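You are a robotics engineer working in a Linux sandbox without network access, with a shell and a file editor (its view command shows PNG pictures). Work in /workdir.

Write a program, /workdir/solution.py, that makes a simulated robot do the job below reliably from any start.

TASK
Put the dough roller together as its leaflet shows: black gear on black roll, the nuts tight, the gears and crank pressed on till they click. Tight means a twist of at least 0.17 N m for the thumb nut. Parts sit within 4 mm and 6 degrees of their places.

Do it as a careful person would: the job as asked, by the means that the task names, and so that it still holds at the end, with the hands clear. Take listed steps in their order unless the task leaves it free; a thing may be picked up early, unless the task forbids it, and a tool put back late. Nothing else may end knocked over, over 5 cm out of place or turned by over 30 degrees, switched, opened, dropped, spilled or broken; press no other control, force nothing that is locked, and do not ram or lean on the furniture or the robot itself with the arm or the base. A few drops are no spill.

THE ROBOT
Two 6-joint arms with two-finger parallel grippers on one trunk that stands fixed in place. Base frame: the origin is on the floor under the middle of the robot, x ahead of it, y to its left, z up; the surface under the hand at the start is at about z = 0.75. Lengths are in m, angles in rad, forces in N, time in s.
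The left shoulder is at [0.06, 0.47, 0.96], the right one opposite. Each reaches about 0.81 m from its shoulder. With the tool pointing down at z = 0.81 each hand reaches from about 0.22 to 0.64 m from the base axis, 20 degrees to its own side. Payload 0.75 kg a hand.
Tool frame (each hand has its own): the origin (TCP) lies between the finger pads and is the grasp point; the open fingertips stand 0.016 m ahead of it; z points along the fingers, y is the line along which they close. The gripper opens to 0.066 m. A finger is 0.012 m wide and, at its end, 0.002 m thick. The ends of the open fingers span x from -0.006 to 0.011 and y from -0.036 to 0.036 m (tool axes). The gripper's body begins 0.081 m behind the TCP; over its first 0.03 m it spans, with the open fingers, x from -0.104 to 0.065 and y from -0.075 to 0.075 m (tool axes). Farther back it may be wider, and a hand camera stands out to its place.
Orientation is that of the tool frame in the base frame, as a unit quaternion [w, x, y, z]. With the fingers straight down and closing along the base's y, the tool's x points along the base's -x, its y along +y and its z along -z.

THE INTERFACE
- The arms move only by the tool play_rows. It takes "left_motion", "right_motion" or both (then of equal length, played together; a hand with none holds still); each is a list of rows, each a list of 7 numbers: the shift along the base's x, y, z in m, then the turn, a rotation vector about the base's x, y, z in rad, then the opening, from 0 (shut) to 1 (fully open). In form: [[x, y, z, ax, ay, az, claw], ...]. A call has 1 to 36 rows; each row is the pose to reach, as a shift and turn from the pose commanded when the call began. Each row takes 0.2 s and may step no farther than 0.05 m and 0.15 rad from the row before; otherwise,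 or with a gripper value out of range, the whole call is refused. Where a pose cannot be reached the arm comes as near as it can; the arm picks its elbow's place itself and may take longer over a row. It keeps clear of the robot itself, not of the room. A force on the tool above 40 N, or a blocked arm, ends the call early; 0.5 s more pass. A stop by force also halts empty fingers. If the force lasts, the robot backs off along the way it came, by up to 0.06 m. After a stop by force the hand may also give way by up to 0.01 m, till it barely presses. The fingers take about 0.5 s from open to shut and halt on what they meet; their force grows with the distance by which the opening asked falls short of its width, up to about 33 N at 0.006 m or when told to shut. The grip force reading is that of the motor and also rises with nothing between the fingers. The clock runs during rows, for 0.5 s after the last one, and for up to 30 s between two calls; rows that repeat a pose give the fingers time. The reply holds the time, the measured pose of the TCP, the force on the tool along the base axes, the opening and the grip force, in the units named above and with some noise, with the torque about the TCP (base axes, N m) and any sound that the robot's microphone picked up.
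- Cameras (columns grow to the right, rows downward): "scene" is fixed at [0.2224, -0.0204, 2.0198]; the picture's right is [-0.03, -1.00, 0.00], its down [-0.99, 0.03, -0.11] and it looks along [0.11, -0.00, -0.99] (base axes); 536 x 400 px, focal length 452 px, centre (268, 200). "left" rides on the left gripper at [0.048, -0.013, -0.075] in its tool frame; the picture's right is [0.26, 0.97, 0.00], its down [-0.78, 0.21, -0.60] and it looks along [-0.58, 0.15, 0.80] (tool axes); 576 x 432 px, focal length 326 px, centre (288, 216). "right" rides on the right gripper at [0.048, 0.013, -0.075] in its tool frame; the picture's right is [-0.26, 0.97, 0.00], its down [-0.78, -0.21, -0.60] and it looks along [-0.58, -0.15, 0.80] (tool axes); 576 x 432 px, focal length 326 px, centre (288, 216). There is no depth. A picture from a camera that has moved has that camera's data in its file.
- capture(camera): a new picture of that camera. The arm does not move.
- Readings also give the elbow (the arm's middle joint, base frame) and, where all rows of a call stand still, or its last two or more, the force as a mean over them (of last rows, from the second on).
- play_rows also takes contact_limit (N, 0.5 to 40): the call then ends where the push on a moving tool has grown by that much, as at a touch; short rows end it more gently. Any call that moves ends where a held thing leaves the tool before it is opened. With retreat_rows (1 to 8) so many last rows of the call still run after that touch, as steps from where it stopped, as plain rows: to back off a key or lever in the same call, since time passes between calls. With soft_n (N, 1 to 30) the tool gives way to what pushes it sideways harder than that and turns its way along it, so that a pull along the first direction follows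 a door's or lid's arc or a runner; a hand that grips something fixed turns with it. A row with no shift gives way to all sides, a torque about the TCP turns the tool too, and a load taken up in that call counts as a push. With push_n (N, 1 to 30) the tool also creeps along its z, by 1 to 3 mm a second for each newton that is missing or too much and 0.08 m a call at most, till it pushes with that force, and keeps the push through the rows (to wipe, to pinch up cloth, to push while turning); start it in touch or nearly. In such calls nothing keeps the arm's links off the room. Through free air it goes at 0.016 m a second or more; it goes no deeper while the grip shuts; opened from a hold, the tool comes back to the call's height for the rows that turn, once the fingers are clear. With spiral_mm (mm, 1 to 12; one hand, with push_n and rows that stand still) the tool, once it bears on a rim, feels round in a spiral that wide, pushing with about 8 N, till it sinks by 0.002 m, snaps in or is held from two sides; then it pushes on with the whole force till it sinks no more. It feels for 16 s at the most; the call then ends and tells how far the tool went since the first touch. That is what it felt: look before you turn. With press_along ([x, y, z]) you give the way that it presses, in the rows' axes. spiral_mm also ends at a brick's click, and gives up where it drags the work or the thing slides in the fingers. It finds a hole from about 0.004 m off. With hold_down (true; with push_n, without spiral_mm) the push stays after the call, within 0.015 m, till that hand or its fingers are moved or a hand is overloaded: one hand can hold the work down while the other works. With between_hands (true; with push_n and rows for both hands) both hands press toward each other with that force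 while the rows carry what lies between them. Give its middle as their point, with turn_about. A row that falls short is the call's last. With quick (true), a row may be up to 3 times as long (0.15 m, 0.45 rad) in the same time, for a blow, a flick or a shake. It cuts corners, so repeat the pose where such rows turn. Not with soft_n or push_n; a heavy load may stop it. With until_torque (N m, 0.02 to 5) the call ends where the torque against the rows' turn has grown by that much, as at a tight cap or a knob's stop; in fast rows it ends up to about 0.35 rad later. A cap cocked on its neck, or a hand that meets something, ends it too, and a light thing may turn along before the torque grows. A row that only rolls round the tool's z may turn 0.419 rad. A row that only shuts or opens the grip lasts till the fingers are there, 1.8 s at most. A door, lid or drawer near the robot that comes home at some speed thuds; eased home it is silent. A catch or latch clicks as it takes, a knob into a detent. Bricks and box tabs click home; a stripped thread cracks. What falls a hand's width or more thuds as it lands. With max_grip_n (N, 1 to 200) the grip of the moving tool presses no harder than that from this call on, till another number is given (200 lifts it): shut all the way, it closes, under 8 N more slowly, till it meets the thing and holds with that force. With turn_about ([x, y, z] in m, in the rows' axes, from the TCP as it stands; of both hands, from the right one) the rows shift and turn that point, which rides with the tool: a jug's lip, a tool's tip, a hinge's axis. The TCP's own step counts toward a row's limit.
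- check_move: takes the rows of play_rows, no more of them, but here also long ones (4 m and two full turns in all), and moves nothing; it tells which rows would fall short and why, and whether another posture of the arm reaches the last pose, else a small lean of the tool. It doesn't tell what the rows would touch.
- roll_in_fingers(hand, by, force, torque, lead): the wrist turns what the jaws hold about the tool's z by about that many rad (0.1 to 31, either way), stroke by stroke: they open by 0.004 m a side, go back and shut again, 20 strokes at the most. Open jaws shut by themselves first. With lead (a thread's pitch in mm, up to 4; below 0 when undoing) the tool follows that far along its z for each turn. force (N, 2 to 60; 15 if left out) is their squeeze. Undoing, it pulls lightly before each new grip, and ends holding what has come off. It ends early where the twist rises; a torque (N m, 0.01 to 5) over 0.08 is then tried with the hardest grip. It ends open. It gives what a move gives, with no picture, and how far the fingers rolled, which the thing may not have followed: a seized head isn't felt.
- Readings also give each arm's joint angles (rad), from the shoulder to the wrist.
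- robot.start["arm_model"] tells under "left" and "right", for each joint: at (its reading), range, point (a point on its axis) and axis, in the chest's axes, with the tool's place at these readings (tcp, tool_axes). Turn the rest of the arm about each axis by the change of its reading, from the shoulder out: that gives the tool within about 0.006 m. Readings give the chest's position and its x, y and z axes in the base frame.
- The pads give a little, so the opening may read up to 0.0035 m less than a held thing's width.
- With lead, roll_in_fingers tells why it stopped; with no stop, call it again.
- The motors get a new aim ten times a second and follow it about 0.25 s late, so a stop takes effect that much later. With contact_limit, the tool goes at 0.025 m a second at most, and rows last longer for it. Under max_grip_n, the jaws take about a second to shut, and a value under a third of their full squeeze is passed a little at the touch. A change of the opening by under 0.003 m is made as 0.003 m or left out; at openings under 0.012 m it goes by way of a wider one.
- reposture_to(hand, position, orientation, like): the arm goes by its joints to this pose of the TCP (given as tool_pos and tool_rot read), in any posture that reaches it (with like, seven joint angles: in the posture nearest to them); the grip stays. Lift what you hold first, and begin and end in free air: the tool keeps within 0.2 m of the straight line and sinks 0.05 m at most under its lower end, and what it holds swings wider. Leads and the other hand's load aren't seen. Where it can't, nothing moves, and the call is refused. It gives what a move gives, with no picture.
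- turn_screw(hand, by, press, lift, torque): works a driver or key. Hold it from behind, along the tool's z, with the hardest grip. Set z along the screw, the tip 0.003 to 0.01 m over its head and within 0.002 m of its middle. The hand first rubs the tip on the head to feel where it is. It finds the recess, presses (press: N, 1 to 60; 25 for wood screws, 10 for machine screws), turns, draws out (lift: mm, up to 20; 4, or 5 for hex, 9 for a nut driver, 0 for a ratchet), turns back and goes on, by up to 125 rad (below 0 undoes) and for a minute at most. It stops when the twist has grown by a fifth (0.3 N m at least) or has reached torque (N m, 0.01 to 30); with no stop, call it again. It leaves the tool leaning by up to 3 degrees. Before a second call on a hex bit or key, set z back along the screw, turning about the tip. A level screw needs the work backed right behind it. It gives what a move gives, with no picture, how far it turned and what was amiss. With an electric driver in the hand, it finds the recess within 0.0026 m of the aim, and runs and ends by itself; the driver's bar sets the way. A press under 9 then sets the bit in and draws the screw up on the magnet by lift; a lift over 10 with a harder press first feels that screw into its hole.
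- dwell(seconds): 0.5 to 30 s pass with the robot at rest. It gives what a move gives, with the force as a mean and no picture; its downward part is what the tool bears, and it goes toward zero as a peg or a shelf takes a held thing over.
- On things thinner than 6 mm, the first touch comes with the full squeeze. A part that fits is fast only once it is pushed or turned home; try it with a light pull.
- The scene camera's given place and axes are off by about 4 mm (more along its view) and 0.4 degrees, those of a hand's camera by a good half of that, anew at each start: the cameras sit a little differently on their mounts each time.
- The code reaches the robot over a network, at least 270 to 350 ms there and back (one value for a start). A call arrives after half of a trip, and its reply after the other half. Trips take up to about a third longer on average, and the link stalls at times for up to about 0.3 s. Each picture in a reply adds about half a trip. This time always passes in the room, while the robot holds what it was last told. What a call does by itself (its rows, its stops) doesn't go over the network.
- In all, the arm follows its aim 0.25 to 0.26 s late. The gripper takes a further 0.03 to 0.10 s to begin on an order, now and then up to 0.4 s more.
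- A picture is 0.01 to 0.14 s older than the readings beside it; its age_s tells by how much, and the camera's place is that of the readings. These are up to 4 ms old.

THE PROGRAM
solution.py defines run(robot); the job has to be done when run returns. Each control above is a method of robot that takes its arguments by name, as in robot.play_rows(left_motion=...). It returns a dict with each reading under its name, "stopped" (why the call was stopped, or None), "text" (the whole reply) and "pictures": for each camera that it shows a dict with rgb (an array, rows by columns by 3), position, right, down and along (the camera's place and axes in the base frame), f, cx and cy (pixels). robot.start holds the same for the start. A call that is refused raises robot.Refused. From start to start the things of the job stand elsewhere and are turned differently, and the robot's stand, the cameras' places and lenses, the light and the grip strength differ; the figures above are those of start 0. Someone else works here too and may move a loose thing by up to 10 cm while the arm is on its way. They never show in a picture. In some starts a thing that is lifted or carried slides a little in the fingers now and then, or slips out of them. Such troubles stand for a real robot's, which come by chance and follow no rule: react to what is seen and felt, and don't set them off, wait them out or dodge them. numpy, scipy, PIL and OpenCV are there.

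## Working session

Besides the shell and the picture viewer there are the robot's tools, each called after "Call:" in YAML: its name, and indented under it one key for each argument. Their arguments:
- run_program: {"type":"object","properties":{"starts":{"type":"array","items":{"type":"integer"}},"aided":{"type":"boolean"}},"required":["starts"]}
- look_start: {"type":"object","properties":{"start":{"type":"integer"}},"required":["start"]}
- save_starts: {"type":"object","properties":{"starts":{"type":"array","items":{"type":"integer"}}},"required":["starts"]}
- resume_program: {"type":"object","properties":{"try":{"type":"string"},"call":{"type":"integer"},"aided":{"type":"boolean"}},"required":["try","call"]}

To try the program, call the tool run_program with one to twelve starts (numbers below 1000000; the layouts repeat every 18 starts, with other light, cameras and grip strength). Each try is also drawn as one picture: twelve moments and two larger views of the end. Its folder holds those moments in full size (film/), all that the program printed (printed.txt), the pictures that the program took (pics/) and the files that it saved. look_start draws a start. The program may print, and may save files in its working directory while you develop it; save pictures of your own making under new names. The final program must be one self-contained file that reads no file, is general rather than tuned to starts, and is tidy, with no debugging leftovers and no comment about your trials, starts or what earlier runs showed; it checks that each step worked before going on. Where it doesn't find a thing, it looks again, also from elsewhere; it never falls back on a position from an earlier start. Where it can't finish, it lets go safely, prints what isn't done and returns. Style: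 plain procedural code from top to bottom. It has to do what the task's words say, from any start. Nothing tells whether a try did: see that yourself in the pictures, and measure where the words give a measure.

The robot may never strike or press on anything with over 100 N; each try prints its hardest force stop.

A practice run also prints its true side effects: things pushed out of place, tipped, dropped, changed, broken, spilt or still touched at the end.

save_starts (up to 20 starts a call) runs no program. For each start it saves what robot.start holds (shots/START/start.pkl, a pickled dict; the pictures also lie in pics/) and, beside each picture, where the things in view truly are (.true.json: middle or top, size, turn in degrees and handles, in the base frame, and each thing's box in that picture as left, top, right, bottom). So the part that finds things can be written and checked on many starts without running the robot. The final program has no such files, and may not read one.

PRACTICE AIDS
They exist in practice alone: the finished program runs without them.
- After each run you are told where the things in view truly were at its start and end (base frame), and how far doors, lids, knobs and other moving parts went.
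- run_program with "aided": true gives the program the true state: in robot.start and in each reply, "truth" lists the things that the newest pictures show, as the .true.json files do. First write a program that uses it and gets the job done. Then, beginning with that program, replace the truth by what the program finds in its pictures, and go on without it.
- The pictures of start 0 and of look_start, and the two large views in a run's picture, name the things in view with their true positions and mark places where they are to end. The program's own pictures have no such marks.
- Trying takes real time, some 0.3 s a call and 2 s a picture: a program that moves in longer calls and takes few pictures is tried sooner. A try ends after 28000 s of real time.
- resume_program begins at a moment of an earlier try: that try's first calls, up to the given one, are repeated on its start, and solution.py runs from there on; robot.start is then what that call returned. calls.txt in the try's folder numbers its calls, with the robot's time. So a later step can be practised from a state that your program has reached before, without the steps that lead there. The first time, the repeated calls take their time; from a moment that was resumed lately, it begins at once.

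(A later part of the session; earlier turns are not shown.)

```bash
cd /workdir && cat src/30_kinematics.py src/40_vision.py
```

```text
# ---------------------------------------------------------------- the arms' geometry

LOW = np.array([-3.054, -1.815, 0.196, -3.054, -1.832, -3.054])
HIGH = np.array([3.054, 1.2217, 3.106, 3.054, 2.199, 3.054])
LINKS = np.array([[0, 0, 0], [0.0595, 0, 0.3], [0, 0, 0.2], [0, 0, 0.1], [0, 0, 0.1048], [0, 0, 0.095]])
# Spread of what is calibrated: joint offsets, bending under load, play in the gears, and the tool's seat.
CALIBRATION_SPREAD = np.r_[[0.03] * 6, 0.003, 0.003, 0.005, 0.02, 0.02, 0.02, [0.005] * 6, [0.0007] * 3, [0.004] * 3]
ARMS = {}


def turns(axis, angles):
    """Turns about one of the coordinate axes, for an array of angles."""
    R = np.zeros(np.shape(angles) + (3, 3))
    i, j = (axis + 1) % 3, (axis + 2) % 3
    R[..., axis, axis] = 1
    R[..., i, i] = R[..., j, j] = np.cos(angles)
    R[..., j, i] = np.sin(angles)
    R[..., i, j] = -R[..., j, i]
    return R


def poses(p, R):
    T = np.zeros(np.broadcast_shapes(np.shape(p)[:-1], np.shape(R)[:-2]) + (4, 4))
    T[..., :3, :3], T[..., :3, 3], T[..., 3, 3] = R, p, 1
    return T


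def chain(arm, q):
    """The flange pose and the joints' places and axes, for joint angles of any array shape."""
    p, R, places, axes = np.zeros(q.shape[:-1] + (3,)) + arm['shoulder'], np.eye(3), [], []
    for j, axis in enumerate((2, 1, 1, 2, 1, 2)):
        sign = arm['side'] if axis == 2 else 1
        R = R @ turns(axis, sign * q[..., j])
        places.append(p)
        axes.append(sign * R[..., axis])
        p = p + R @ LINKS[j]
    return poses(p, R), np.stack(places, -2), np.stack(axes, -2)


def gravity_load(arm, q):
    """The torque that the arm's weight puts on each joint."""
    T, P, A = chain(arm, q)
    masses = ((0.8, 0.35 * P[..., 1, :] + 0.65 * P[..., 2, :]), (0.3, P[..., 2:4, :].mean(-2)), (0.4, P[..., 3:5, :].mean(-2)),
              (0.1, P[..., 4:6, :].mean(-2)), (0.6, T[..., :3, :] @ (-0.01, 0, -0.11, 1)))
    load = np.zeros(q.shape)
    for last, (mass, centre) in enumerate(masses, 1):
        load += (np.arange(6) <= last) * np.sum(A * np.cross(centre[..., None, :] - P, -9.81 * mass * EZ), -1)
    return load


def joint_error(arm, q):
    """True joint angles less their readings."""
    x, load = arm['calibration'], gravity_load(arm, q)
    return x[:6] + x[6:12] * load + x[12:18] * np.tanh(load / 0.05)


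def tool_seat(arm):
    return pose(arm['calibration'][18:21], turn(arm['calibration'][21:]))


def tool_pose(arm, q):
    """Where the tool truly is at these joint readings."""
    return chain(arm, q + joint_error(arm, q))[0] @ tool_seat(arm)


def postures(arm, tools):
    """Joint readings for tool poses, with the wrist bent either way: (n, 2, 6); NaN where out of reach."""
    T = np.reshape(tools, (-1, 4, 4)) @ inv(tool_seat(arm))
    wrist = T[:, :3, 3] - 0.1998 * T[:, :3, 2] - arm['shoulder']
    upper, fore, kink = np.hypot(0.0595, 0.3), 0.3, np.arctan2(0.0595, 0.3)
    cosine = (norm(wrist) ** 2 - upper ** 2 - fore ** 2) / (2 * upper * fore)
    bend = np.arccos(np.clip(cosine, -1, 1))
    yaw = np.arctan2(wrist[:, 1], wrist[:, 0])
    lift = np.arctan2(norm(wrist[:, :2]), wrist[:, 2]) - np.arctan2(fore * np.sin(bend), upper + fore * np.cos(bend)) - kink
    M = np.swapaxes(turns(2, yaw) @ turns(1, lift + bend + kink), 1, 2) @ T[:, :3, :3]
    s = arm['side']
    q = np.stack([np.c_[s * yaw, lift, bend + kink, s * np.arctan2(k * M[:, 1, 2], k * M[:, 0, 2]),
                        k * np.arccos(np.clip(M[:, 2, 2], -1, 1)), s * np.arctan2(k * M[:, 2, 1], -k * M[:, 2, 0])] for k in (1, -1)], 1)
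    q = q - joint_error(arm, q - joint_error(arm, q))
    q[(cosine > 0.995)[:, None] | np.any((q < LOW + 0.05) | (q > HIGH - (0.05, 0.012, 0.05, 0.05, 0.05, 0.05)), -1)] = np.nan
    return q


def jacobian(arm, q, point):
    """How a point that rides on the tool shifts and turns with each joint."""
    _, P, A = chain(arm, q)
    return np.c_[np.cross(A, point - P), A].T


def joints_at(arm, q, flange, spreads):
    """Joint readings, which come rounded, sharpened by the reading of the flange's pose."""
    T = chain(arm, q)[0]
    J = jacobian(arm, q, T[:3, 3]) / spreads[1:, None]
    return q + np.linalg.solve(J.T @ J + np.eye(6) / spreads[0] ** 2, J.T @ (difference(flange, T) / spreads[1:]))


def camera_as_given(picture):
    u, _, v = np.linalg.svd(np.array([picture['right'], picture['down'], picture['along']]).T)
    return pose(picture['position'], u @ v)


def take_readings(reply):
    for hand, arm in ARMS.items():
        w, x, y, z = reply[hand + '_tool_rot']
        flange = pose(reply[hand + '_tool_pos'], Rotation.from_quat([x, y, z, w]).as_matrix())
        q = np.delete(reply[hand + '_joint angles'], 2)
        arm.update(q=joints_at(arm, q, flange, np.array([5e-4] + [5e-5] * 3 + [1e-3] * 3)), width=reply[hand + '_gripper_width'])


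def set_up_arms(start):
    for hand, s in (('left', -1), ('right', 1)):
        u, _, v = np.linalg.svd([[-0.2565 * s, -0.7754, -0.577], [0.9665, -0.2055 * s, -0.1533 * s], [0, -0.597, 0.8022]])
        ARMS[hand] = dict(hand=hand, side=s, shoulder=np.array([0.06, -0.47 * s, 0.96]), calibration=np.zeros(24),
                          mount=pose((0.0476, 0.0128 * s, -0.0745), u @ v), held=None, aim=None, claw=1.0, trim=np.zeros((2, 6)))
    take_readings(start)
    for hand, arm in ARMS.items():
        arm['given mount'] = inv(chain(arm, arm['q'])[0]) @ camera_as_given(start['pictures'][hand])


# ---------------------------------------------------------------- pictures

THINGS = []
CASTS = {}
SCENE_CALIBRATION = np.zeros(6)
DIRECTIONS = unit([(np.cos(2.39996 * k) * np.sqrt(1 - z * z), np.sin(2.39996 * k) * np.sqrt(1 - z * z), z)
                   for k, z in enumerate(np.linspace(-0.995, 0.995, 200))])


def project(view, points):
    """Pixels and depths of points in the base frame."""
    P = (points - view['T'][:3, 3]) @ view['T'][:3, :3]
    return P[..., :2] / np.maximum(P[..., 2:], 1e-3) * view['f'] + view['centre'], P[..., 2]


def pixels(image, uv):
    uv = np.asarray(uv, np.float32)
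    grid = uv if uv.ndim == 3 else uv[None]
    return cv2.remap(image, grid, None, cv2.INTER_LINEAR).reshape(uv.shape[:-1] + image.shape[2:])


def in_sight(view, points):
    """Whether points lie in the part of the picture that the robot itself leaves free."""
    uv, depth = project(view, points)
    ij = np.clip(uv + 0.5, 0, np.array(view['free'].shape[::-1]) - 1).astype(int)
    return (view['free'][ij[..., 1], ij[..., 0]] > 0) & (depth > 0.02)


def finger_poses(tool, width):
    """The second finger is the mirror image of the first."""
    return [tool @ np.diag([1, s, 1, 1]) @ pose((0, width / 2, 0)) for s in (1, -1)]


def paint_over(view, image, points, margin):
    """Blanks the convex outline of some points."""
    uv, depth = project(view, points)
    if np.sum(depth > 0.004) > 2:
        hull = cv2.convexHull(np.clip(uv[depth > 0.004], -5000, 5000).round().astype(np.int32))
        cv2.fillConvexPoly(image, hull, 0)
        cv2.polylines(image, [hull], True, 0, 2 * margin + 1)


def place_view(view):
    """Works out the camera's true pose and which pixels the robot itself leaves free."""
    arm = view['arm']
    view['free'] = np.pad(np.full(view['size'] - 6, 255, np.uint8), 3)
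    if arm:
        tool, finger = tool_pose(arm, view['joints'][arm['hand']]), KINDS['finger']
        view['T'] = tool @ arm['mount']
        for T in finger_poses(tool, view['width']):
            for solid in range(2):
                paint_over(view, view['free'], apply(T, finger['edge'][finger['source'][:, 0] == solid]), 3)
    else:
        view['T'] = nudged(view['given'], SCENE_CALIBRATION)
    for other in ARMS.values():
        if other is not arm:
            q = view['joints'][other['hand']]
            centres, radii = arm_balls(other, q + joint_error(other, q))
            for (u, v), depth, radius in zip(*project(view, centres), radii):
                if depth > radius + 0.02 and abs(u) + abs(v) < 5000:
                    cv2.circle(view['free'], (int(u), int(v)), int(1.1 * view['f'] * radius / depth), 0, -1)


def make_view(camera, picture):
    """A picture with its colour cast taken out, and where it was taken from."""
    arm = ARMS.get(camera)
    view = dict(arm=arm, f=picture['f'], centre=np.array([picture['cx'], picture['cy']]) - 0.5, given=camera_as_given(picture),
                size=np.array(picture['rgb'].shape[:2]), spread=(1.5 * MM, 0.0015), blur=1.0)
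    if arm:
        arm['q'] = joints_at(arm, arm['q'], view['given'] @ inv(arm['given mount']), np.array([3e-3] + [5e-5] * 3 + [2e-4] * 3))
        view.update(width=arm['width'], spread=(0.7 * MM, 0.003))
    view['joints'] = {hand: ARMS[hand]['q'] for hand in ARMS}
    place_view(view)
    rgb = picture['rgb'].astype(np.float32) + 8
    logs = np.log(cv2.blur(rgb, (4, 4))[::4, ::4][view['free'][::4, ::4] > 0])
    tints, cast = logs - logs.mean(1, keepdims=True), CASTS.get(camera, np.zeros(3))
    for window in (0.12, 0.07) if camera in CASTS else (0.25, 0.12, 0.07):
        grey = (norm(tints - cast) < window) & (logs.mean(1) > 4.2)
        cast = np.median(tints[grey], 0) if grey.sum() > 200 else cast
    CASTS.setdefault(camera, cast)
    view['image'] = np.clip(cv2.GaussianBlur(np.sqrt(rgb / np.exp(cast)) * 15, (0, 0), 0.7) + 0.5, 0, 255).astype(np.uint8)
    view['level'] = np.exp(np.percentile(logs.mean(1), 65))
    return view


def arm_balls(arm, q):
    """Balls that roughly fill the arm and its gripper."""
    T, P, _ = chain(arm, q)
    shares = np.linspace(0, 1, 7)[:, None]
    links = [P[..., None, a, :] * (1 - shares) + P[..., None, b, :] * shares for a, b in ((1, 2), (2, 4))]
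    hand = np.array([(0, 0, -0.15, 1), (0, 0.045, -0.09, 1), (0, -0.045, -0.09, 1), (0.04, 0, -0.09, 1), (-0.065, 0, -0.125, 1),
                     (0, 0.03, -0.04, 1), (0, -0.03, -0.04, 1), (0, 0, -0.01, 1)])
    return np.concatenate(links + [hand @ np.swapaxes(T[..., :3, :], -1, -2)], -2), np.r_[[0.055] * 7, [0.045] * 12, [0.04] * 3]


def colour_share(view, samples, colour):
    """How far (0 to 1) samples of the picture show this colour."""
    def ramp(x, none, full):
        return np.clip((x - none) / (full - none), 0, 1)

    def hue_near(middle, width):
        return ramp(np.abs((hue - middle + 180) % 360 - 180), 1.4 * width, 0.7 * width)
    rgb = np.maximum((samples.astype(np.float32).reshape(-1, 1, 3) / 15) ** 2 - 5, 1) / np.float32(view['level'])
    hue, saturation, value = np.moveaxis(cv2.cvtColor(rgb, cv2.COLOR_RGB2HSV).reshape(samples.shape), -1, 0)
    if colour == 'teal':
        return hue_near(168, 25) * ramp(saturation, 0.1, 0.25)
    if colour == 'red':
        return hue_near(2, 14) * ramp(saturation, 0.35, 0.5)
    if colour == 'yellow':
        return hue_near(44, 14) * ramp(saturation, 0.55, 0.72)
    if colour == 'wood':
        return hue_near(33, 14) * ramp(saturation, 0.15, 0.3) * ramp(saturation, 0.75, 0.6)
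    if colour == 'black':
        return ramp(value, 0.7, 0.4) * ramp(saturation, 0.45, 0.3)
    if colour == 'white':
        return ramp(value, 0.9, 1.3) * ramp(saturation, 0.3, 0.18)
    return ramp(saturation, 0.3, 0.15)


def edge_strength(slope):
    return slope ** 2 / (slope ** 2 + 2.5 ** 2)


def unblocked(view, points, others):
    """Whether the camera has a free sight of each point, past the robot and past other things."""
    free, eye = in_sight(view, points), view['T'][:3, 3]
    for thing in others:
        back, shape = inv(thing['T']), thing['shape']
        rays, towards = unit(points - eye), apply(thing['T'], shape['middle']) - eye
        near = free & (norm(np.cross(rays, towards)) < shape['radius'])
        if near.any():
            free[near] = ~hidden(shape, apply(back, points[near]), apply(back, eye))
    return free


# ---------------------------------------------------------------- searching a picture for a shape

def evenly(index, count):
    return index[np.linspace(0, len(index) - 1, count).astype(int)] if len(index) else np.zeros(count, int)


def colour_probes(shape, eye, edges, margin):
    """Points that should show the shape's main colour, and points just beside its outline that should not."""
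    skin = np.flatnonzero((shape['colour'] == shape['tint']) & (np.sum(shape['normal'] * unit(eye - shape['skin']), 1) > 0.25))
    skin = shape['skin'][evenly(skin, 120)]
    edges = evenly(edges, 80)
    across = unit(np.cross(shape['tangent'][edges], eye - shape['edge'][edges])) * margin
    beside = np.vstack([shape['edge'][edges] + across, shape['edge'][edges] - across])
    far = beside + unit(beside - eye) * 2 * shape['radius']
    return skin[evenly(np.flatnonzero(~hidden(shape, skin, eye)), 40)], beside[evenly(np.flatnonzero(~hidden(shape, far, eye)), 30)]


def probes(shape, direction):
    """What to look for from one of the set directions: 90 edge points, their ways, 40 points inside and 30 outside."""
    if direction not in shape['probes']:
        eye = shape['middle'] + DIRECTIONS[direction] * max(0.3, 3 * shape['radius'])
        index, outline = visible_edges(shape, eye)
        ways = unit(np.cross(shape['tangent'][index], DIRECTIONS[direction]))
        shares = np.cumsum((1 + outline) * norm(np.cross(shape['tangent'][index], DIRECTIONS[direction]))
                           / np.sqrt(np.sum(np.abs(ways @ ways.T) > 0.85, 1) + 5))
        edges = index[np.searchsorted(shares, (np.arange(90) + 0.5) / 90 * shares[-1])]
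        inside, outside = colour_probes(shape, eye, index[outline], max(3 * MM, 0.12 * shape['radius']))
        shape['probes'][direction] = np.vstack([shape['edge'][edges], inside, outside,
                                                shape['edge'][edges] + MM * shape['tangent'][edges]]).astype(np.float32)
    return shape['probes'][direction]


def evidence_maps(view, near, size, colour):
    """The picture as the virtual camera near sees it: eight maps of edges by their direction, and one of the colour."""
    grid = np.stack(np.meshgrid(np.arange(size), np.arange(size)), -1)
    rays = np.dstack([(grid - near['centre']) / near['f'], np.ones((size, size))])
    uv = project(view, apply(near['T'], rays))[0]
    shrink = view['f'] / near['f']
    image = pixels(cv2.GaussianBlur(view['image'], (0, 0), 0.3 * shrink) if shrink > 1.5 else view['image'], uv).astype(np.float32)
    free = cv2.erode(pixels(view['free'], uv), np.ones((3, 3))) > 200
    dx, dy = cv2.Sobel(image, -1, 1, 0) / 8, cv2.Sobel(image, -1, 0, 1) / 8
    xx, xy, yy = (dx * dx).mean(2), (dx * dy).mean(2), (dy * dy).mean(2)
    strength, angle = edge_strength(np.sqrt(np.hypot(xx - yy, 2 * xy))) * free, np.arctan2(2 * xy, xx - yy)
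    maps = []
    for k in range(8):
        edges = cv2.GaussianBlur(cv2.dilate(strength * np.maximum(-np.cos(angle - k * np.pi / 4), 0) ** 2, np.ones((2, 2)), anchor=(0, 0)), (0, 0), 0.9)
        edges = cv2.blur(edges, (2, 2))
        maps.append(edges - 0.7 * cv2.blur(edges, (15, 15)) + 0.1 * ~free)
    maps.append(np.where(free, cv2.GaussianBlur(colour_share(view, image, colour), (0, 0), 0.8), 0.5))
    return np.array(maps, np.float32)


def scan(view, shape, guesses, reach, count):
    """The best of many guessed poses, each tried at all shifts across the line of sight up to reach: [(score, pose)]."""
    eye = view['T'][:3, 3]
    middles = guesses[:, :3, :] @ np.r_[shape['middle'], 1]
    along, distance = unit(middles.mean(0) - eye), norm(middles - eye).min()
    across = unit(np.cross(view['T'][:3, 1], along))
    pixel = max(distance / view['f'], shape['radius'] / (28 if shape['radius'] < 0.1 else 60))
    shift = int(reach / pixel) + 1
    half = int(1.3 * shape['radius'] / pixel) + 4
    near = dict(T=pose(eye, np.c_[across, np.cross(along, across), along]), f=distance / pixel, centre=np.full(2, half + shift))
    maps = evidence_maps(view, near, 2 * (half + shift) + 1, shape['tint'])
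    windows = np.lib.stride_tricks.sliding_window_view(maps, (2 * shift + 1,) * 2, (1, 2))
    weight = 0.3 if shape['tint'] in ('steel', 'white') else 0.6
    weights = np.r_[[1 / 90] * 90, [weight / 40] * 40, [-weight / 30] * 30].astype(np.float32)
    directions = np.argmax(np.einsum('nji,nj->ni', guesses[:, :3, :3], eye - middles) @ DIRECTIONS.T, 1)
    found = []
    for direction in np.unique(directions):
        batch = guesses[directions == direction]
        uv = project(near, probes(shape, direction) @ np.swapaxes(batch[:, :3, :3], 1, 2) + batch[:, None, :3, 3])[0]
        ways = uv[:, 160:] - uv[:, :90]
        channels = np.c_[np.round(np.arctan2(ways[..., 1], ways[..., 0]) / (np.pi / 8)).astype(int) % 8, np.full((len(batch), 70), 8)]
        corners = np.clip(np.round(uv[:, :160]).astype(int) - shift, 0, 2 * half)
        for T, channel, corner in zip(batch, channels, corners):
            scores = weights @ windows[channel, corner[:, 1], corner[:, 0]].reshape(160, -1)
            found.append((scores.max(), T, np.array(divmod(scores.argmax(), 2 * shift + 1))[::-1] - shift))
    best = []
    for score, T, offset in sorted(found, key=lambda f: -f[0])[:40 * count]:
        T = nudged(T, np.r_[0, 0, 0, np.cross(along, unit(near['T'][:3, :3] @ np.r_[offset / near['f'], 1]))], eye)
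        if len(best) < count and all(mismatch(shape, T, other) > 4 * pixel for _, other in best):
            best.append((score, T))
    return best


def aligned(shape, T, like):
    """Of the poses that look the same as T, the one nearest to like."""
    if shape['round_about'] is not None:
        a, b = like[:3, :3] @ shape['round_about'], T[:3, :3] @ shape['round_about']
        axis = np.cross(a, b)
        return pose(T[:3, 3], turn(unit(axis + 1e-9 * like[:3, 1]) * np.arctan2(norm(axis), a @ b)) @ like[:3, :3])
    if shape['twofold'] and np.sum(T[:3, :2] * like[:3, :2]) < 0:
        return T @ np.diag([-1, -1, 1, 1])
    return T


def mismatch(shape, T, other):
    """How far the shape's corners lie apart between two poses, at the most."""
    return norm(apply(aligned(shape, T, other), shape['corners']) - apply(other, shape['corners'])).max()


# ---------------------------------------------------------------- fitting a shape's edges to pictures

def edges_in_view(view, shape, T, others):
    eye = apply(inv(T), view['T'][:3, 3])
    index, outline = visible_edges(shape, eye)
    keep = unblocked(view, apply(T, shape['edge'][index]), others)
    keep &= norm(np.cross(shape['tangent'][index], unit(eye - shape['edge'][index]))) > 0.25
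    index, outline = index[keep], outline[keep]
    gap = np.median(norm(np.diff(project(view, apply(T, shape['edge'][index]))[0], axis=0))) if len(index) > 1 else 3
    pick = evenly(np.arange(len(index)), min(len(index), 500, int(len(index) * gap / 3) + 1)) if len(index) else []
    return index[pick], outline[pick]


def edge_matches(view, shape, T, index, outline, growth, reach):
    """For each edge sample: the three strongest edges across it (offset, weight), and how it moves with the pose and the outline's growth."""
    points = apply(T, shape['edge'][index])
    uv, depth = project(view, points)
    along = unit(project(view, points + shape['tangent'][index] @ T[:3, :3].T * 1e-4)[0] - uv)
    across = along[:, ::-1] * (-1, 1)
    push = np.c_[across, -np.sum(across * (uv - view['centre']), 1) / view['f']] * (view['f'] / depth[:, None]) @ view['T'][:3, :3].T
    outward = outline * np.sign(np.sum(push * (shape['sides'][index].sum(1) @ T[:3, :3].T), 1))
    steps = np.arange(-reach - 1, reach + 1.1, 0.5)
    grid = uv[:, None] + across[:, None] * (steps + growth * outward[:, None])[..., None]
    profile = sum(pixels(view['image'], grid + k * along[:, None]).astype(np.float32) for k in (-1.5, 0, 1.5)) / 3
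    slope = np.sqrt(np.mean((profile[:, 2:] - profile[:, :-2]) ** 2, 2)) * (pixels(view['free'], grid[:, 1:-1]) > 0)
    before, here, after = slope[:, :-2], slope[:, 1:-1], slope[:, 2:]
    weights = np.where((here > before) & (here >= after), edge_strength(here) * (0.3 + 0.7 * here / (here.max(1, keepdims=True) + 1e-6)), 0)
    offsets = steps[2:-2] + np.clip(0.25 * (before - after) / np.minimum(before - 2 * here + after, -1e-6), -0.5, 0.5)
    best = np.argsort(-weights, 1)[:, :3]
    return np.take_along_axis(offsets, best, 1), np.take_along_axis(weights, best, 1), np.c_[push, np.cross(points - T[:3, 3], push), outward]


def lever(pivot, point):
    """Turns a nudge about the pivot into the same nudge about the point."""
    L = np.eye(6)
    L[:3, 3:] = np.cross(point - pivot, np.eye(3))
    return L


def camera_doubt(view, point, scale=1):
    """Covariance of a pose at this point that comes from the doubt about the camera's own pose."""
    L = lever(view['T'][:3, 3], point)
    return L @ np.diag(np.repeat(view['spread'], 3) ** 2) @ L.T * scale ** 2


def belief(spreads, R=np.eye(3)):
    """The information matrix of a pose with these spreads (three shifts, three turns) along the axes R."""
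    A = np.kron(np.eye(2), R)
    return A @ np.diag(np.array(spreads, float) ** -2) @ A.T


def fit(views, shape, T, prior, reaches=(6, 4, 3, 2), others=(), doubt=1):
    """Refines a pose on the edges in some views. Each view may see it a little shifted, as its camera's pose is not exact,
    and with its outline a little grown or shrunk, as blur does that."""
    expected, n = T, len(views)
    seen, growths = [T] * n, np.zeros(n)
    links = [np.linalg.inv(camera_doubt(view, T[:3, 3], scale)) for view, scale in zip(views, np.ones(n) * doubt)]
    firmness = [(view['blur'] * max(0.35 * MM * view['f'] / norm(apply(T, shape['middle']) - view['T'][:3, 3]), 0.4)) ** -2 for view in views]
    for step, reach in enumerate(reaches):
        if step % 2 == 0:
            samples = [edges_in_view(view, shape, S, others) for view, S in zip(views, seen)]
        matches = [edge_matches(view, shape, S, index, outline, growth, reach) if len(index) > 4 else None
                   for view, S, (index, outline), growth in zip(views, seen, samples, growths)]
        base, pull = np.zeros((n + 1, 7, n + 1, 7)), np.zeros((n + 1, 7))
        base[n, :6, n, :6], base[n, 6, n, 6], pull[n, :6] = prior + sum(links), 1, prior @ difference(expected, T)
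        for k, link in enumerate(links):
            base[k, :6, k, :6], base[k, :6, n, :6], base[n, :6, k, :6], base[k, 6, k, 6] = link, -link, -link, firmness[k]
            pull[k] = np.r_[link @ difference(T, seen[k]), -firmness[k] * growths[k]]
            pull[n, :6] -= pull[k, :6]
        x = np.zeros((n + 1, 7))
        for width in np.maximum(reach * np.array([0.6, 0.45, 0.3, 0.25]), 0.7):
            H, g, informations = base.copy(), pull.copy(), np.zeros((n, 6, 6))
            for k, match in enumerate(matches):
                if match:
                    offsets, weights, J = match
                    shares = weights * np.exp(-0.5 * ((offsets - (J @ x[k])[:, None]) / width) ** 2)
                    shares *= 0.4 / (shares.sum(1, keepdims=True) + 0.3)
                    own = J.T * shares.sum(1) @ J
                    H[k, :, k] += own
                    g[k] += J.T @ np.sum(shares * offsets, 1)
                    informations[k] = own[:6, :6] - np.outer(own[6, :6], own[6, :6]) / (own[6, 6] + firmness[k])
            x = np.linalg.solve(H.reshape(7 * n + 7, -1), g.ravel()).reshape(-1, 7)
        T, seen, growths = nudged(T, x[n, :6]), [nudged(S, move[:6]) for S, move in zip(seen, x)], growths + x[:n, 6]
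    hits = [np.max(m[1] * np.exp(-0.5 * (m[0] - (m[2] @ move)[:, None]) ** 2), 1) if m else np.zeros(0) for m, move in zip(matches, x)]
    return dict(T=T, seen=seen, informations=informations, growths=growths, counts=np.array([len(h) for h in hits]),
                edges=np.array([h.mean() if len(h) else 0 for h in hits]))


def colour_fit(view, shape, T, others):
    """How much of the shape's colour lies inside its outline, and how much beside it."""
    eye = apply(inv(T), view['T'][:3, 3])
    index, outline = visible_edges(shape, eye)
    shares = []
    for points in colour_probes(shape, eye, index[outline], 3.5 * norm(eye) / view['f']):
        points = apply(T, points)
        points = points[unblocked(view, points, others)]
        shares.append(colour_share(view, pixels(view['image'], project(view, points)[0]), shape['tint']).mean() if len(points) > 3 else 0.5)
    return shares
```

```bash
cd /workdir && cat src/45_calibration.py src/50_finding.py
```

```text
# ---------------------------------------------------------------- calibration

LYING_FLAT = [0.05, 0.05, 0.3 * MM, 0.0005, 0.0005, 0.3]


def find_mount(arm, views):
    """Finds where the camera sits on its gripper, from the outline of the fingers in the mean of some pictures."""
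    tips = make_shape(mirrored([KINDS['finger']['solids'][0] + EY * views[0]['width'] / 2], 1), 1)
    image = np.mean([view['image'] for view in views], 0, np.float32)
    view = dict(views[0], image=image, T=arm['mount'], free=np.full(views[0]['size'], 255, np.uint8), spread=(1e-5, 1e-4), blur=0.01)
    view['free'][260:] = view['free'][:, :4] = view['free'][:, -4:] = 0
    index, outline = edges_in_view(view, tips, np.eye(4), ())
    index = index[outline & (tips['edge'][index, 2] > -0.028)]
    edge, eye = tips['edge'][index], arm['mount'][:3, 3]
    outward = unit(np.cross(tips['tangent'][index], eye - edge)) * 0.7 * MM
    outward *= np.sign(np.sum(outward * tips['sides'][index].sum(1), 1))[:, None]
    shifts = (np.indices((13, 9, 13)).reshape(3, -1).T - (6, 4, 6)) * 1.2 * MM
    outside, inside = (pixels(image.mean(2), project(view, edge + s * outward + shifts[:, None])[0]) for s in (1, -1))
    contrast = np.mean(np.clip(outside - inside, -30, 30) * (inside > 0), 1)
    found = fit([view], tips, pose(shifts[contrast.argmax()]), belief([0.003] * 3 + [0.003] * 3), (6, 4, 3, 2))
    arm['mount'] = inv(found['T']) @ arm['mount']
    for view in views:
        place_view(view)


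def sightings_of(thing, views, found, least=0.3):
    return [dict(thing=thing, view=view, in_camera=inv(view['T']) @ seen, information=information)
            for view, seen, information, edges, count in zip(views, found['seen'], found['informations'], found['edges'], found['counts'])
            if edges > least and count > 25]


def calibrate(sightings, views):
    """Adjusts both arms' errors, the scene camera and the landmarks' poses till all sightings agree."""
    landmarks = list({id(s['thing']): s['thing'] for s in sightings}.values())
    slots = {id(thing): 54 + 6 * k for k, thing in enumerate(landmarks)}
    for tolerance in (1e5, 1e3, 100, 20, 10, 10):
        spreads = np.r_[CALIBRATION_SPREAD, CALIBRATION_SPREAD, 0.004, 0.004, 0.008, [0.007] * 3, LYING_FLAT * len(landmarks)]
        levels = [np.r_[0, 0, t['T'][2, 3] - TABLE_Z, np.cross(EZ, t['T'][:3, 2])] for t in landmarks]
        H = np.diag(spreads ** -2)
        g = -H @ np.concatenate([ARMS['left']['calibration'], ARMS['right']['calibration'], SCENE_CALIBRATION] + levels)
        for s in sightings:
            view, arm, J = s['view'], s['view']['arm'], np.zeros((6, len(g)))
            if arm:
                q = view['joints'][arm['hand']]
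                tool, load = tool_pose(arm, q), gravity_load(arm, q)
                seen = tool @ arm['mount'] @ s['in_camera']
                by_joint, first = jacobian(arm, q + joint_error(arm, q), seen[:3, 3]), 12 + 12 * arm['side']
                J[:, first:first + 24] = np.c_[by_joint, by_joint * load, by_joint * np.tanh(load / 0.05),
                                               lever(tool[:3, 3], seen[:3, 3]) @ np.kron(np.eye(2), tool[:3, :3])]
            else:
                seen = nudged(view['given'], SCENE_CALIBRATION) @ s['in_camera']
                J[:, 48:54] = lever(view['T'][:3, 3], seen[:3, 3])
            J[:, slots[id(s['thing'])] + np.arange(6)] = -np.eye(6)
            gap = difference(s['thing']['T'], seen)
            W = s['information'] @ np.linalg.inv(np.eye(6) + camera_doubt(view, seen[:3, 3]) @ s['information'])
            s['misfit'] = gap @ W @ gap
            W /= 1 + s['misfit'] / tolerance
            H += J.T @ W @ J
            g += J.T @ W @ gap
        x = np.linalg.solve(H, g)
        ARMS['left']['calibration'] += x[:24]
        ARMS['right']['calibration'] += x[24:48]
        SCENE_CALIBRATION[:] += x[48:54]
        for thing in landmarks:
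            thing['T'] = nudged(thing['T'], x[slots[id(thing)]:][:6])
    for view in views:
        place_view(view)


def sight_frame(frame, view):
    """Finds the frame in a picture whose camera's pose is only roughly known."""
    eye, middle = view['T'][:3, 3], apply(frame['T'], frame['shape']['middle'])
    guesses = np.array([nudged(frame['T'], np.r_[(middle - eye) * farther, unit(middle - eye) * roll], middle)
                        for roll in np.linspace(-0.15, 0.15, 9) for farther in (-0.08, -0.04, 0, 0.04, 0.08)])
    fits = [fit([view], frame['shape'], T, belief([0.02] * 3 + [0.06] * 3), (9, 7, 5, 4, 3, 2))
            for _, T in scan(view, frame['shape'], guesses, 0.08, 3)]
    return sightings_of(frame, [view], max(fits, key=lambda found: found['edges'][0]))


# ---------------------------------------------------------------- finding things on the table

SURE = 0.55
CELL = 0.003
MAP = np.stack(np.meshgrid(np.arange(0.2, 1.0, CELL), np.arange(-0.8, 0.65, CELL), [0.765], indexing='ij'), -1)[:, :, 0].astype(np.float32)


def things_named(*names):
    return [thing for thing in THINGS if thing['shape']['name'] in names]


def loose_things():
    return [thing for thing in THINGS if thing['state'] == 'loose']


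def all_but(thing):
    return [other for other in THINGS if other is not thing]


def middle_of(thing):
    return apply(thing['T'], thing['shape']['middle'])


def lying_at(point, yaw):
    return poses(np.r_[point[:2], TABLE_Z], turns(2, yaw))


def floor_under(points):
    """The height of the table, a board or the frame's base under each point."""
    height = np.full(np.shape(points)[:-1], TABLE_Z)
    for thing in things_named('rack board', 'gear board', 'frame'):
        corner = thing['shape']['solids'][0].max((0, 1))
        height[np.all(np.abs(apply(inv(thing['T']), points)[..., :2]) < corner[:2], -1)] = TABLE_Z + corner[2]
    return height


def upright_turn(up):
    """The turn that brings this direction of a shape upward."""
    axis = np.cross(up, EZ)
    return turn(unit(axis + 1e-9 * EX) * np.arctan2(norm(axis), up @ EZ))


def resting_turns(shape):
    """All the ways in which a loose thing may be turned."""
    ups = []
    for rest in shape['rests']:
        for tilt in np.radians((0,) + shape['tilts']):
            for a in np.linspace(0, 2 * np.pi, 1 if tilt == 0 else 8, endpoint=False):
                up = upright_turn(rest).T @ (np.sin(tilt) * np.cos(a), np.sin(tilt) * np.sin(a), np.cos(tilt))
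                axis = shape['round_about']
                gaps = [norm(up - u) if axis is None else abs(np.arccos(up @ axis * 0.9999) - np.arccos(u @ axis * 0.9999)) for u in ups]
                gaps += [norm(up * (-1, -1, 1) - u) for u in ups if shape['twofold']]
                if min(gaps, default=1) > 0.7 * np.radians(shape['tilts'][0]):
                    ups.append(up)
    yaws = turns(2, np.radians(np.arange(0, 360, shape['yaw_step'])))
    return np.concatenate([yaws @ upright_turn(up) for up in ups])


def resting_poses(shape, turned, eye, spot, floor):
    """The shape turned in these ways, resting on the floor, with its middle on the line from the eye to the spot."""
    heights = floor - ((shape['corners'] - shape['middle']) @ turned[:, 2].T).min(0)
    middles = eye + (spot - eye) * ((heights - eye[2]) / (spot[2] - eye[2]))[:, None]
    return poses(middles - turned @ shape['middle'], turned)


def lies_flat(shape, T):
    along = None if shape['round_about'] is None else T[2, :3] @ shape['round_about']
    return np.max(shape['rests'] @ T[2, :3]) > 0.99999 or (along is not None and abs(along) < 0.002)


def settled(shape, T):
    """The pose put right by what is known of lying things: they touch what they lie on, and mostly lie flat."""
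    rest = shape['rests'][np.argmax(shape['rests'] @ T[2, :3])]
    if shape['round_about'] is not None and abs(T[2, :3] @ shape['round_about']) < 0.7:
        rest = unit(T[2, :3] * (1 - shape['round_about']))
    points = np.vstack([shape['corners'], shape['edge']])
    if rest @ T[2, :3] > np.cos(0.09) and np.ptp(floor_under(apply(T, points))) == 0:
        T = nudged(T, np.r_[0, 0, 0, np.cross(T[:3, :3] @ rest, EZ)], apply(T, shape['middle']))
    points = apply(T, points)
    height = (points[:, 2] - floor_under(points)).min()
    return shifted(T, -height * EZ) if -0.005 < height < 0.003 else T


def unexplained(view, colour, known):
    """Where the picture shows this colour (for steel: sharp edges) outside the things already known."""
    image, free = view['image'], view['free'].copy()
    if colour in ('steel', 'white'):
        slope = np.hypot(cv2.Sobel(image, cv2.CV_32F, 1, 0), cv2.Sobel(image, cv2.CV_32F, 0, 1)).mean(2) / 8
        share = cv2.dilate(edge_strength(slope / 2), np.ones((3, 3))) * cv2.dilate(colour_share(view, image, 'steel'), np.ones((3, 3)))
    else:
        share = colour_share(view, image, colour)
    for thing in known:
        for k, solid in enumerate(thing['shape']['solids']):
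            corners = apply(thing['T'], solid)
            if thing['shape']['tint'] != 'wood':
                paint_over(view, free, corners.reshape(-1, 3), 3)
            elif colour in ('steel', 'white'):
                for side in range(4):
                    paint_over(view, free, (corners if k else corners[:, [side - 1, side]]).reshape(-1, 3), 3)
    return share, free


def clues(views, shape, count, known, margin=0.006):
    """The spots on the table that look most like this kind of thing."""
    total, weight = 0, 0.02
    for view in views:
        share, free = unexplained(view, shape['tint'], known)
        uv, depth = project(view, MAP)
        rays = view['T'][:3, 3] - MAP
        sharpness = (pixels(free, uv) > 200) * (depth > 0.02) * np.minimum(MM * view['f'] / norm(rays), 1) * unit(rays)[..., 2] ** 4
        total, weight = total + sharpness * pixels(share, uv), weight + sharpness
    evidence = (total / weight * on_table(MAP, margin)).astype(np.float32)
    evidence = cv2.GaussianBlur(evidence, (0, 0), min(0.45 * shape['radius'], 0.05) / CELL)
    spots = []
    for _ in range(count):
        peak = np.unravel_index(evidence.argmax(), evidence.shape)
        if evidence[peak] > 0.04:
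            spots.append(MAP[peak].astype(float))
            evidence[norm(MAP - MAP[peak]) < 0.9 * shape['radius'] + 0.005] = 0
    return spots


def on_table(points, margin):
    x, y = points[..., 0] - TABLE['near'], points[..., 1] - TABLE['right']
    return (x > margin) & (x < TABLE['depth'] - margin) & (y > margin) & (y < TABLE['length'] - margin)


def best_views(views, spot, radius, count):
    """The views that show a spot best, each from another side than the ones before it."""
    around = spot + radius * np.c_[circle(0.8, sides=8), np.full(8, 0.2)]
    rays = [view['T'][:3, 3] - spot for view in views]
    merits = np.array([unblocked(view, around, things_named('frame', 'leaflet', 'cover')).mean() ** 2 * view['f'] / norm(ray) * unit(ray)[2]
                       for view, ray in zip(views, rays)])
    chosen = []
    while len(chosen) < count and merits.max() > 20:
        k = merits.argmax()
        chosen.append(views[k])
        merits *= np.clip(norm(unit(rays) - unit(rays[k])) / 0.4, 0.3, 1)
        merits[k] = 0
    return chosen


def judge(views, shape, found, others):
    """Adds to a fit how well edges and colour bear it out."""
    shares = found['counts'] / max(found['counts'].sum(), 1)
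    inside, beside = shares @ [colour_fit(view, shape, seen, others) for view, seen in zip(views, found['seen'])]
    colour = 0.4 + 0.6 * inside - 0.1 * beside if shape['tint'] == 'steel' else inside - 0.5 * beside
    found['quality'] = (shares @ found['edges']) * (0.5 + 0.5 * colour) * min(1, found['counts'].sum() / 30)
    return found


def rack_places(name):
    """Where on the boards this kind of thing is kept."""
    places = {'drive roll': [('rack board', (-26.3, -125.6, 29), 0)], 'idler roll': [('rack board', (-26.3, -63.6, 29), 0)],
              'white gear': [('gear board', (69, -5, 25), 0)], 'black gear': [('gear board', (129, -5, 25), 0)]}
    slots = [('rack board', (0, y, 8), yaw) for y in (35.2, 120.2) for yaw in (0, np.pi)] * (name in ('guard', 'chute'))
    return [things_named(board)[0]['T'] @ pose(np.array(place) * MM, turn(yaw * EZ)) for board, place, yaw in places.get(name, slots)]


def examine(views, shape, spot, reach, others, guesses=()):
    """The pose near a spot in which this kind of thing fits the views best. Likely poses may be given to be tried as well."""
    views = best_views(views, spot, shape['radius'], 4)
    if not views:
        return dict(quality=0)
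    if 'turned' not in shape:
        shape['turned'] = resting_turns(shape)
    floor = floor_under(spot[None])[0]
    guesses = list(guesses) + [T for T in rack_places(shape['name']) if norm((apply(T, shape['middle']) - spot)[:2]) < 0.05]
    for view, count in zip(views, (4, 3)):
        eye = view['T'][:3, 3]
        for _, T in scan(view, shape, resting_poses(shape, shape['turned'], eye, spot, floor), reach, count):
            guesses.append(resting_poses(shape, T[None, :3, :3], eye, apply(T, shape['middle']), floor)[0])

    def refined(T, views, reaches):
        found = judge(views, shape, fit(views, shape, T, belief([0.01] * 3 + [0.25] * 3), reaches, others, 1.5), others)
        corners = apply(found['T'], shape['corners'])
        height = (corners[:, 2] - floor_under(corners)).min()
        skin = apply(found['T'], shape['skin'][::5])
        shared = [np.mean(depth_outside(other['shape'], apply(inv(other['T']), skin)) < 0.001) for other in others
                  if 'board' not in other['shape']['name'] and other['shape']['name'] != 'frame' and norm(middle_of(other) - spot) < 0.1]
        found['quality'] *= np.interp(height, (-0.012, -0.005, 0.012, 0.04), (0.6, 1, 1, 0.7)) * np.interp(max(shared, default=0), (0.15, 0.4), (1, 0.4))
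        return found
    fits = sorted([refined(T, views[:3], (9, 6, 4, 3)) for T in guesses], key=lambda found: -found['quality'])
    return dict(max([refined(found['T'], views, (5, 4, 3, 2)) for found in fits[:2]], key=lambda found: found['quality']), views=views)


def find(views, name, wanted=1, others=THINGS):
    """The best places for so many things of a kind."""
    shape, fits = KINDS[name], []
    racked = [apply(T, shape['middle']) for T in rack_places(name)[::2]]
    spots = clues(views, shape, wanted + 3, others)
    for spot in racked + spots if len(racked) == 1 else spots[:1] + racked + spots[1:]:
        if sum(found['quality'] > SURE for found in fits) >= wanted:
            break
        reach = 0.008 + 0.4 * shape['radius']
        found = examine(views, shape, spot, reach, others)
        if 0.25 < found['quality'] < SURE:
            found = max(found, examine(views, shape, apply(found['T'], shape['middle']), reach, others), key=lambda f: f['quality'])
        twins = [f for f in fits if found['quality'] > 0 and norm(apply(f['T'], shape['middle']) - apply(found['T'], shape['middle'])) < 0.015]
        if found['quality'] > max([f['quality'] for f in twins], default=0):
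            fits = [f for f in fits if all(f is not twin for twin in twins)] + [found]
    return sorted(fits, key=lambda found: -found['quality'])[:wanted]


def find_table(views):
    """The table's near edge and its right end, where the wall is: the lines across which the pictures change most."""
    def line_score(points, across):
        total, count = 0, 1
        for view in views:
            a, b = (pixels(view['image'], project(view, points + s * across)[0]).astype(np.float32) for s in (-1, 1))
            seen = in_sight(view, points - across) & in_sight(view, points + across) & (norm(points - view['T'][:3, 3]) < (0.7 if view['arm'] else 3))
            total, count = total + np.sum(seen * edge_strength(norm(a - b) / 5), 1), count + seen.sum(1)
        return total / (count + 20)
    xs, ys = np.arange(0.2, 0.42, MM), np.arange(-0.8, -0.55, MM)
    near = line_score(np.stack(np.broadcast_arrays(xs[:, None], np.linspace(-0.58, 0.4, 100), TABLE_Z), -1), 0.002 * EX)
    TABLE['near'] = xs[cv2.blur(near, (1, 3)).argmax()]
    ends = np.stack(np.broadcast_arrays(TABLE['near'] + np.linspace(0.02, 0.7, 70), ys[:, None], TABLE_Z), -1)
    right = line_score(ends, 0.002 * EY) + line_score(ends + TABLE['length'] * EY, 0.002 * EY)
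    TABLE['right'] = ys[cv2.blur(right, (1, 3)).argmax()]


def find_landmark(scene, name, spot, reach, yaws):
    """Finds a big thing that stands flat on the table, near a spot of the scene picture."""
    shape = KINDS[name]
    guesses = lying_at(spot, np.radians(np.arange(-90 - yaws, -89 + yaws, shape['yaw_step'])))
    fits = []
    for _, T in scan(scene, shape, guesses, reach, 3):
        T = resting_poses(shape, T[None, :3, :3], scene['T'][:3, 3], apply(T, shape['middle']), TABLE_Z)[0]
        T = lying_at(T[:3, 3], np.arctan2(T[1, 0], T[0, 0]))
        fits.append(judge([scene], shape, fit([scene], shape, T, belief(LYING_FLAT), (7, 5, 3, 2), doubt=3), ()))
    found = max(fits, key=lambda f: f['quality'])
    THINGS.append(dict(shape=shape, T=found['T'], state='fixed', quality=found['quality']))
    return THINGS[-1]
```

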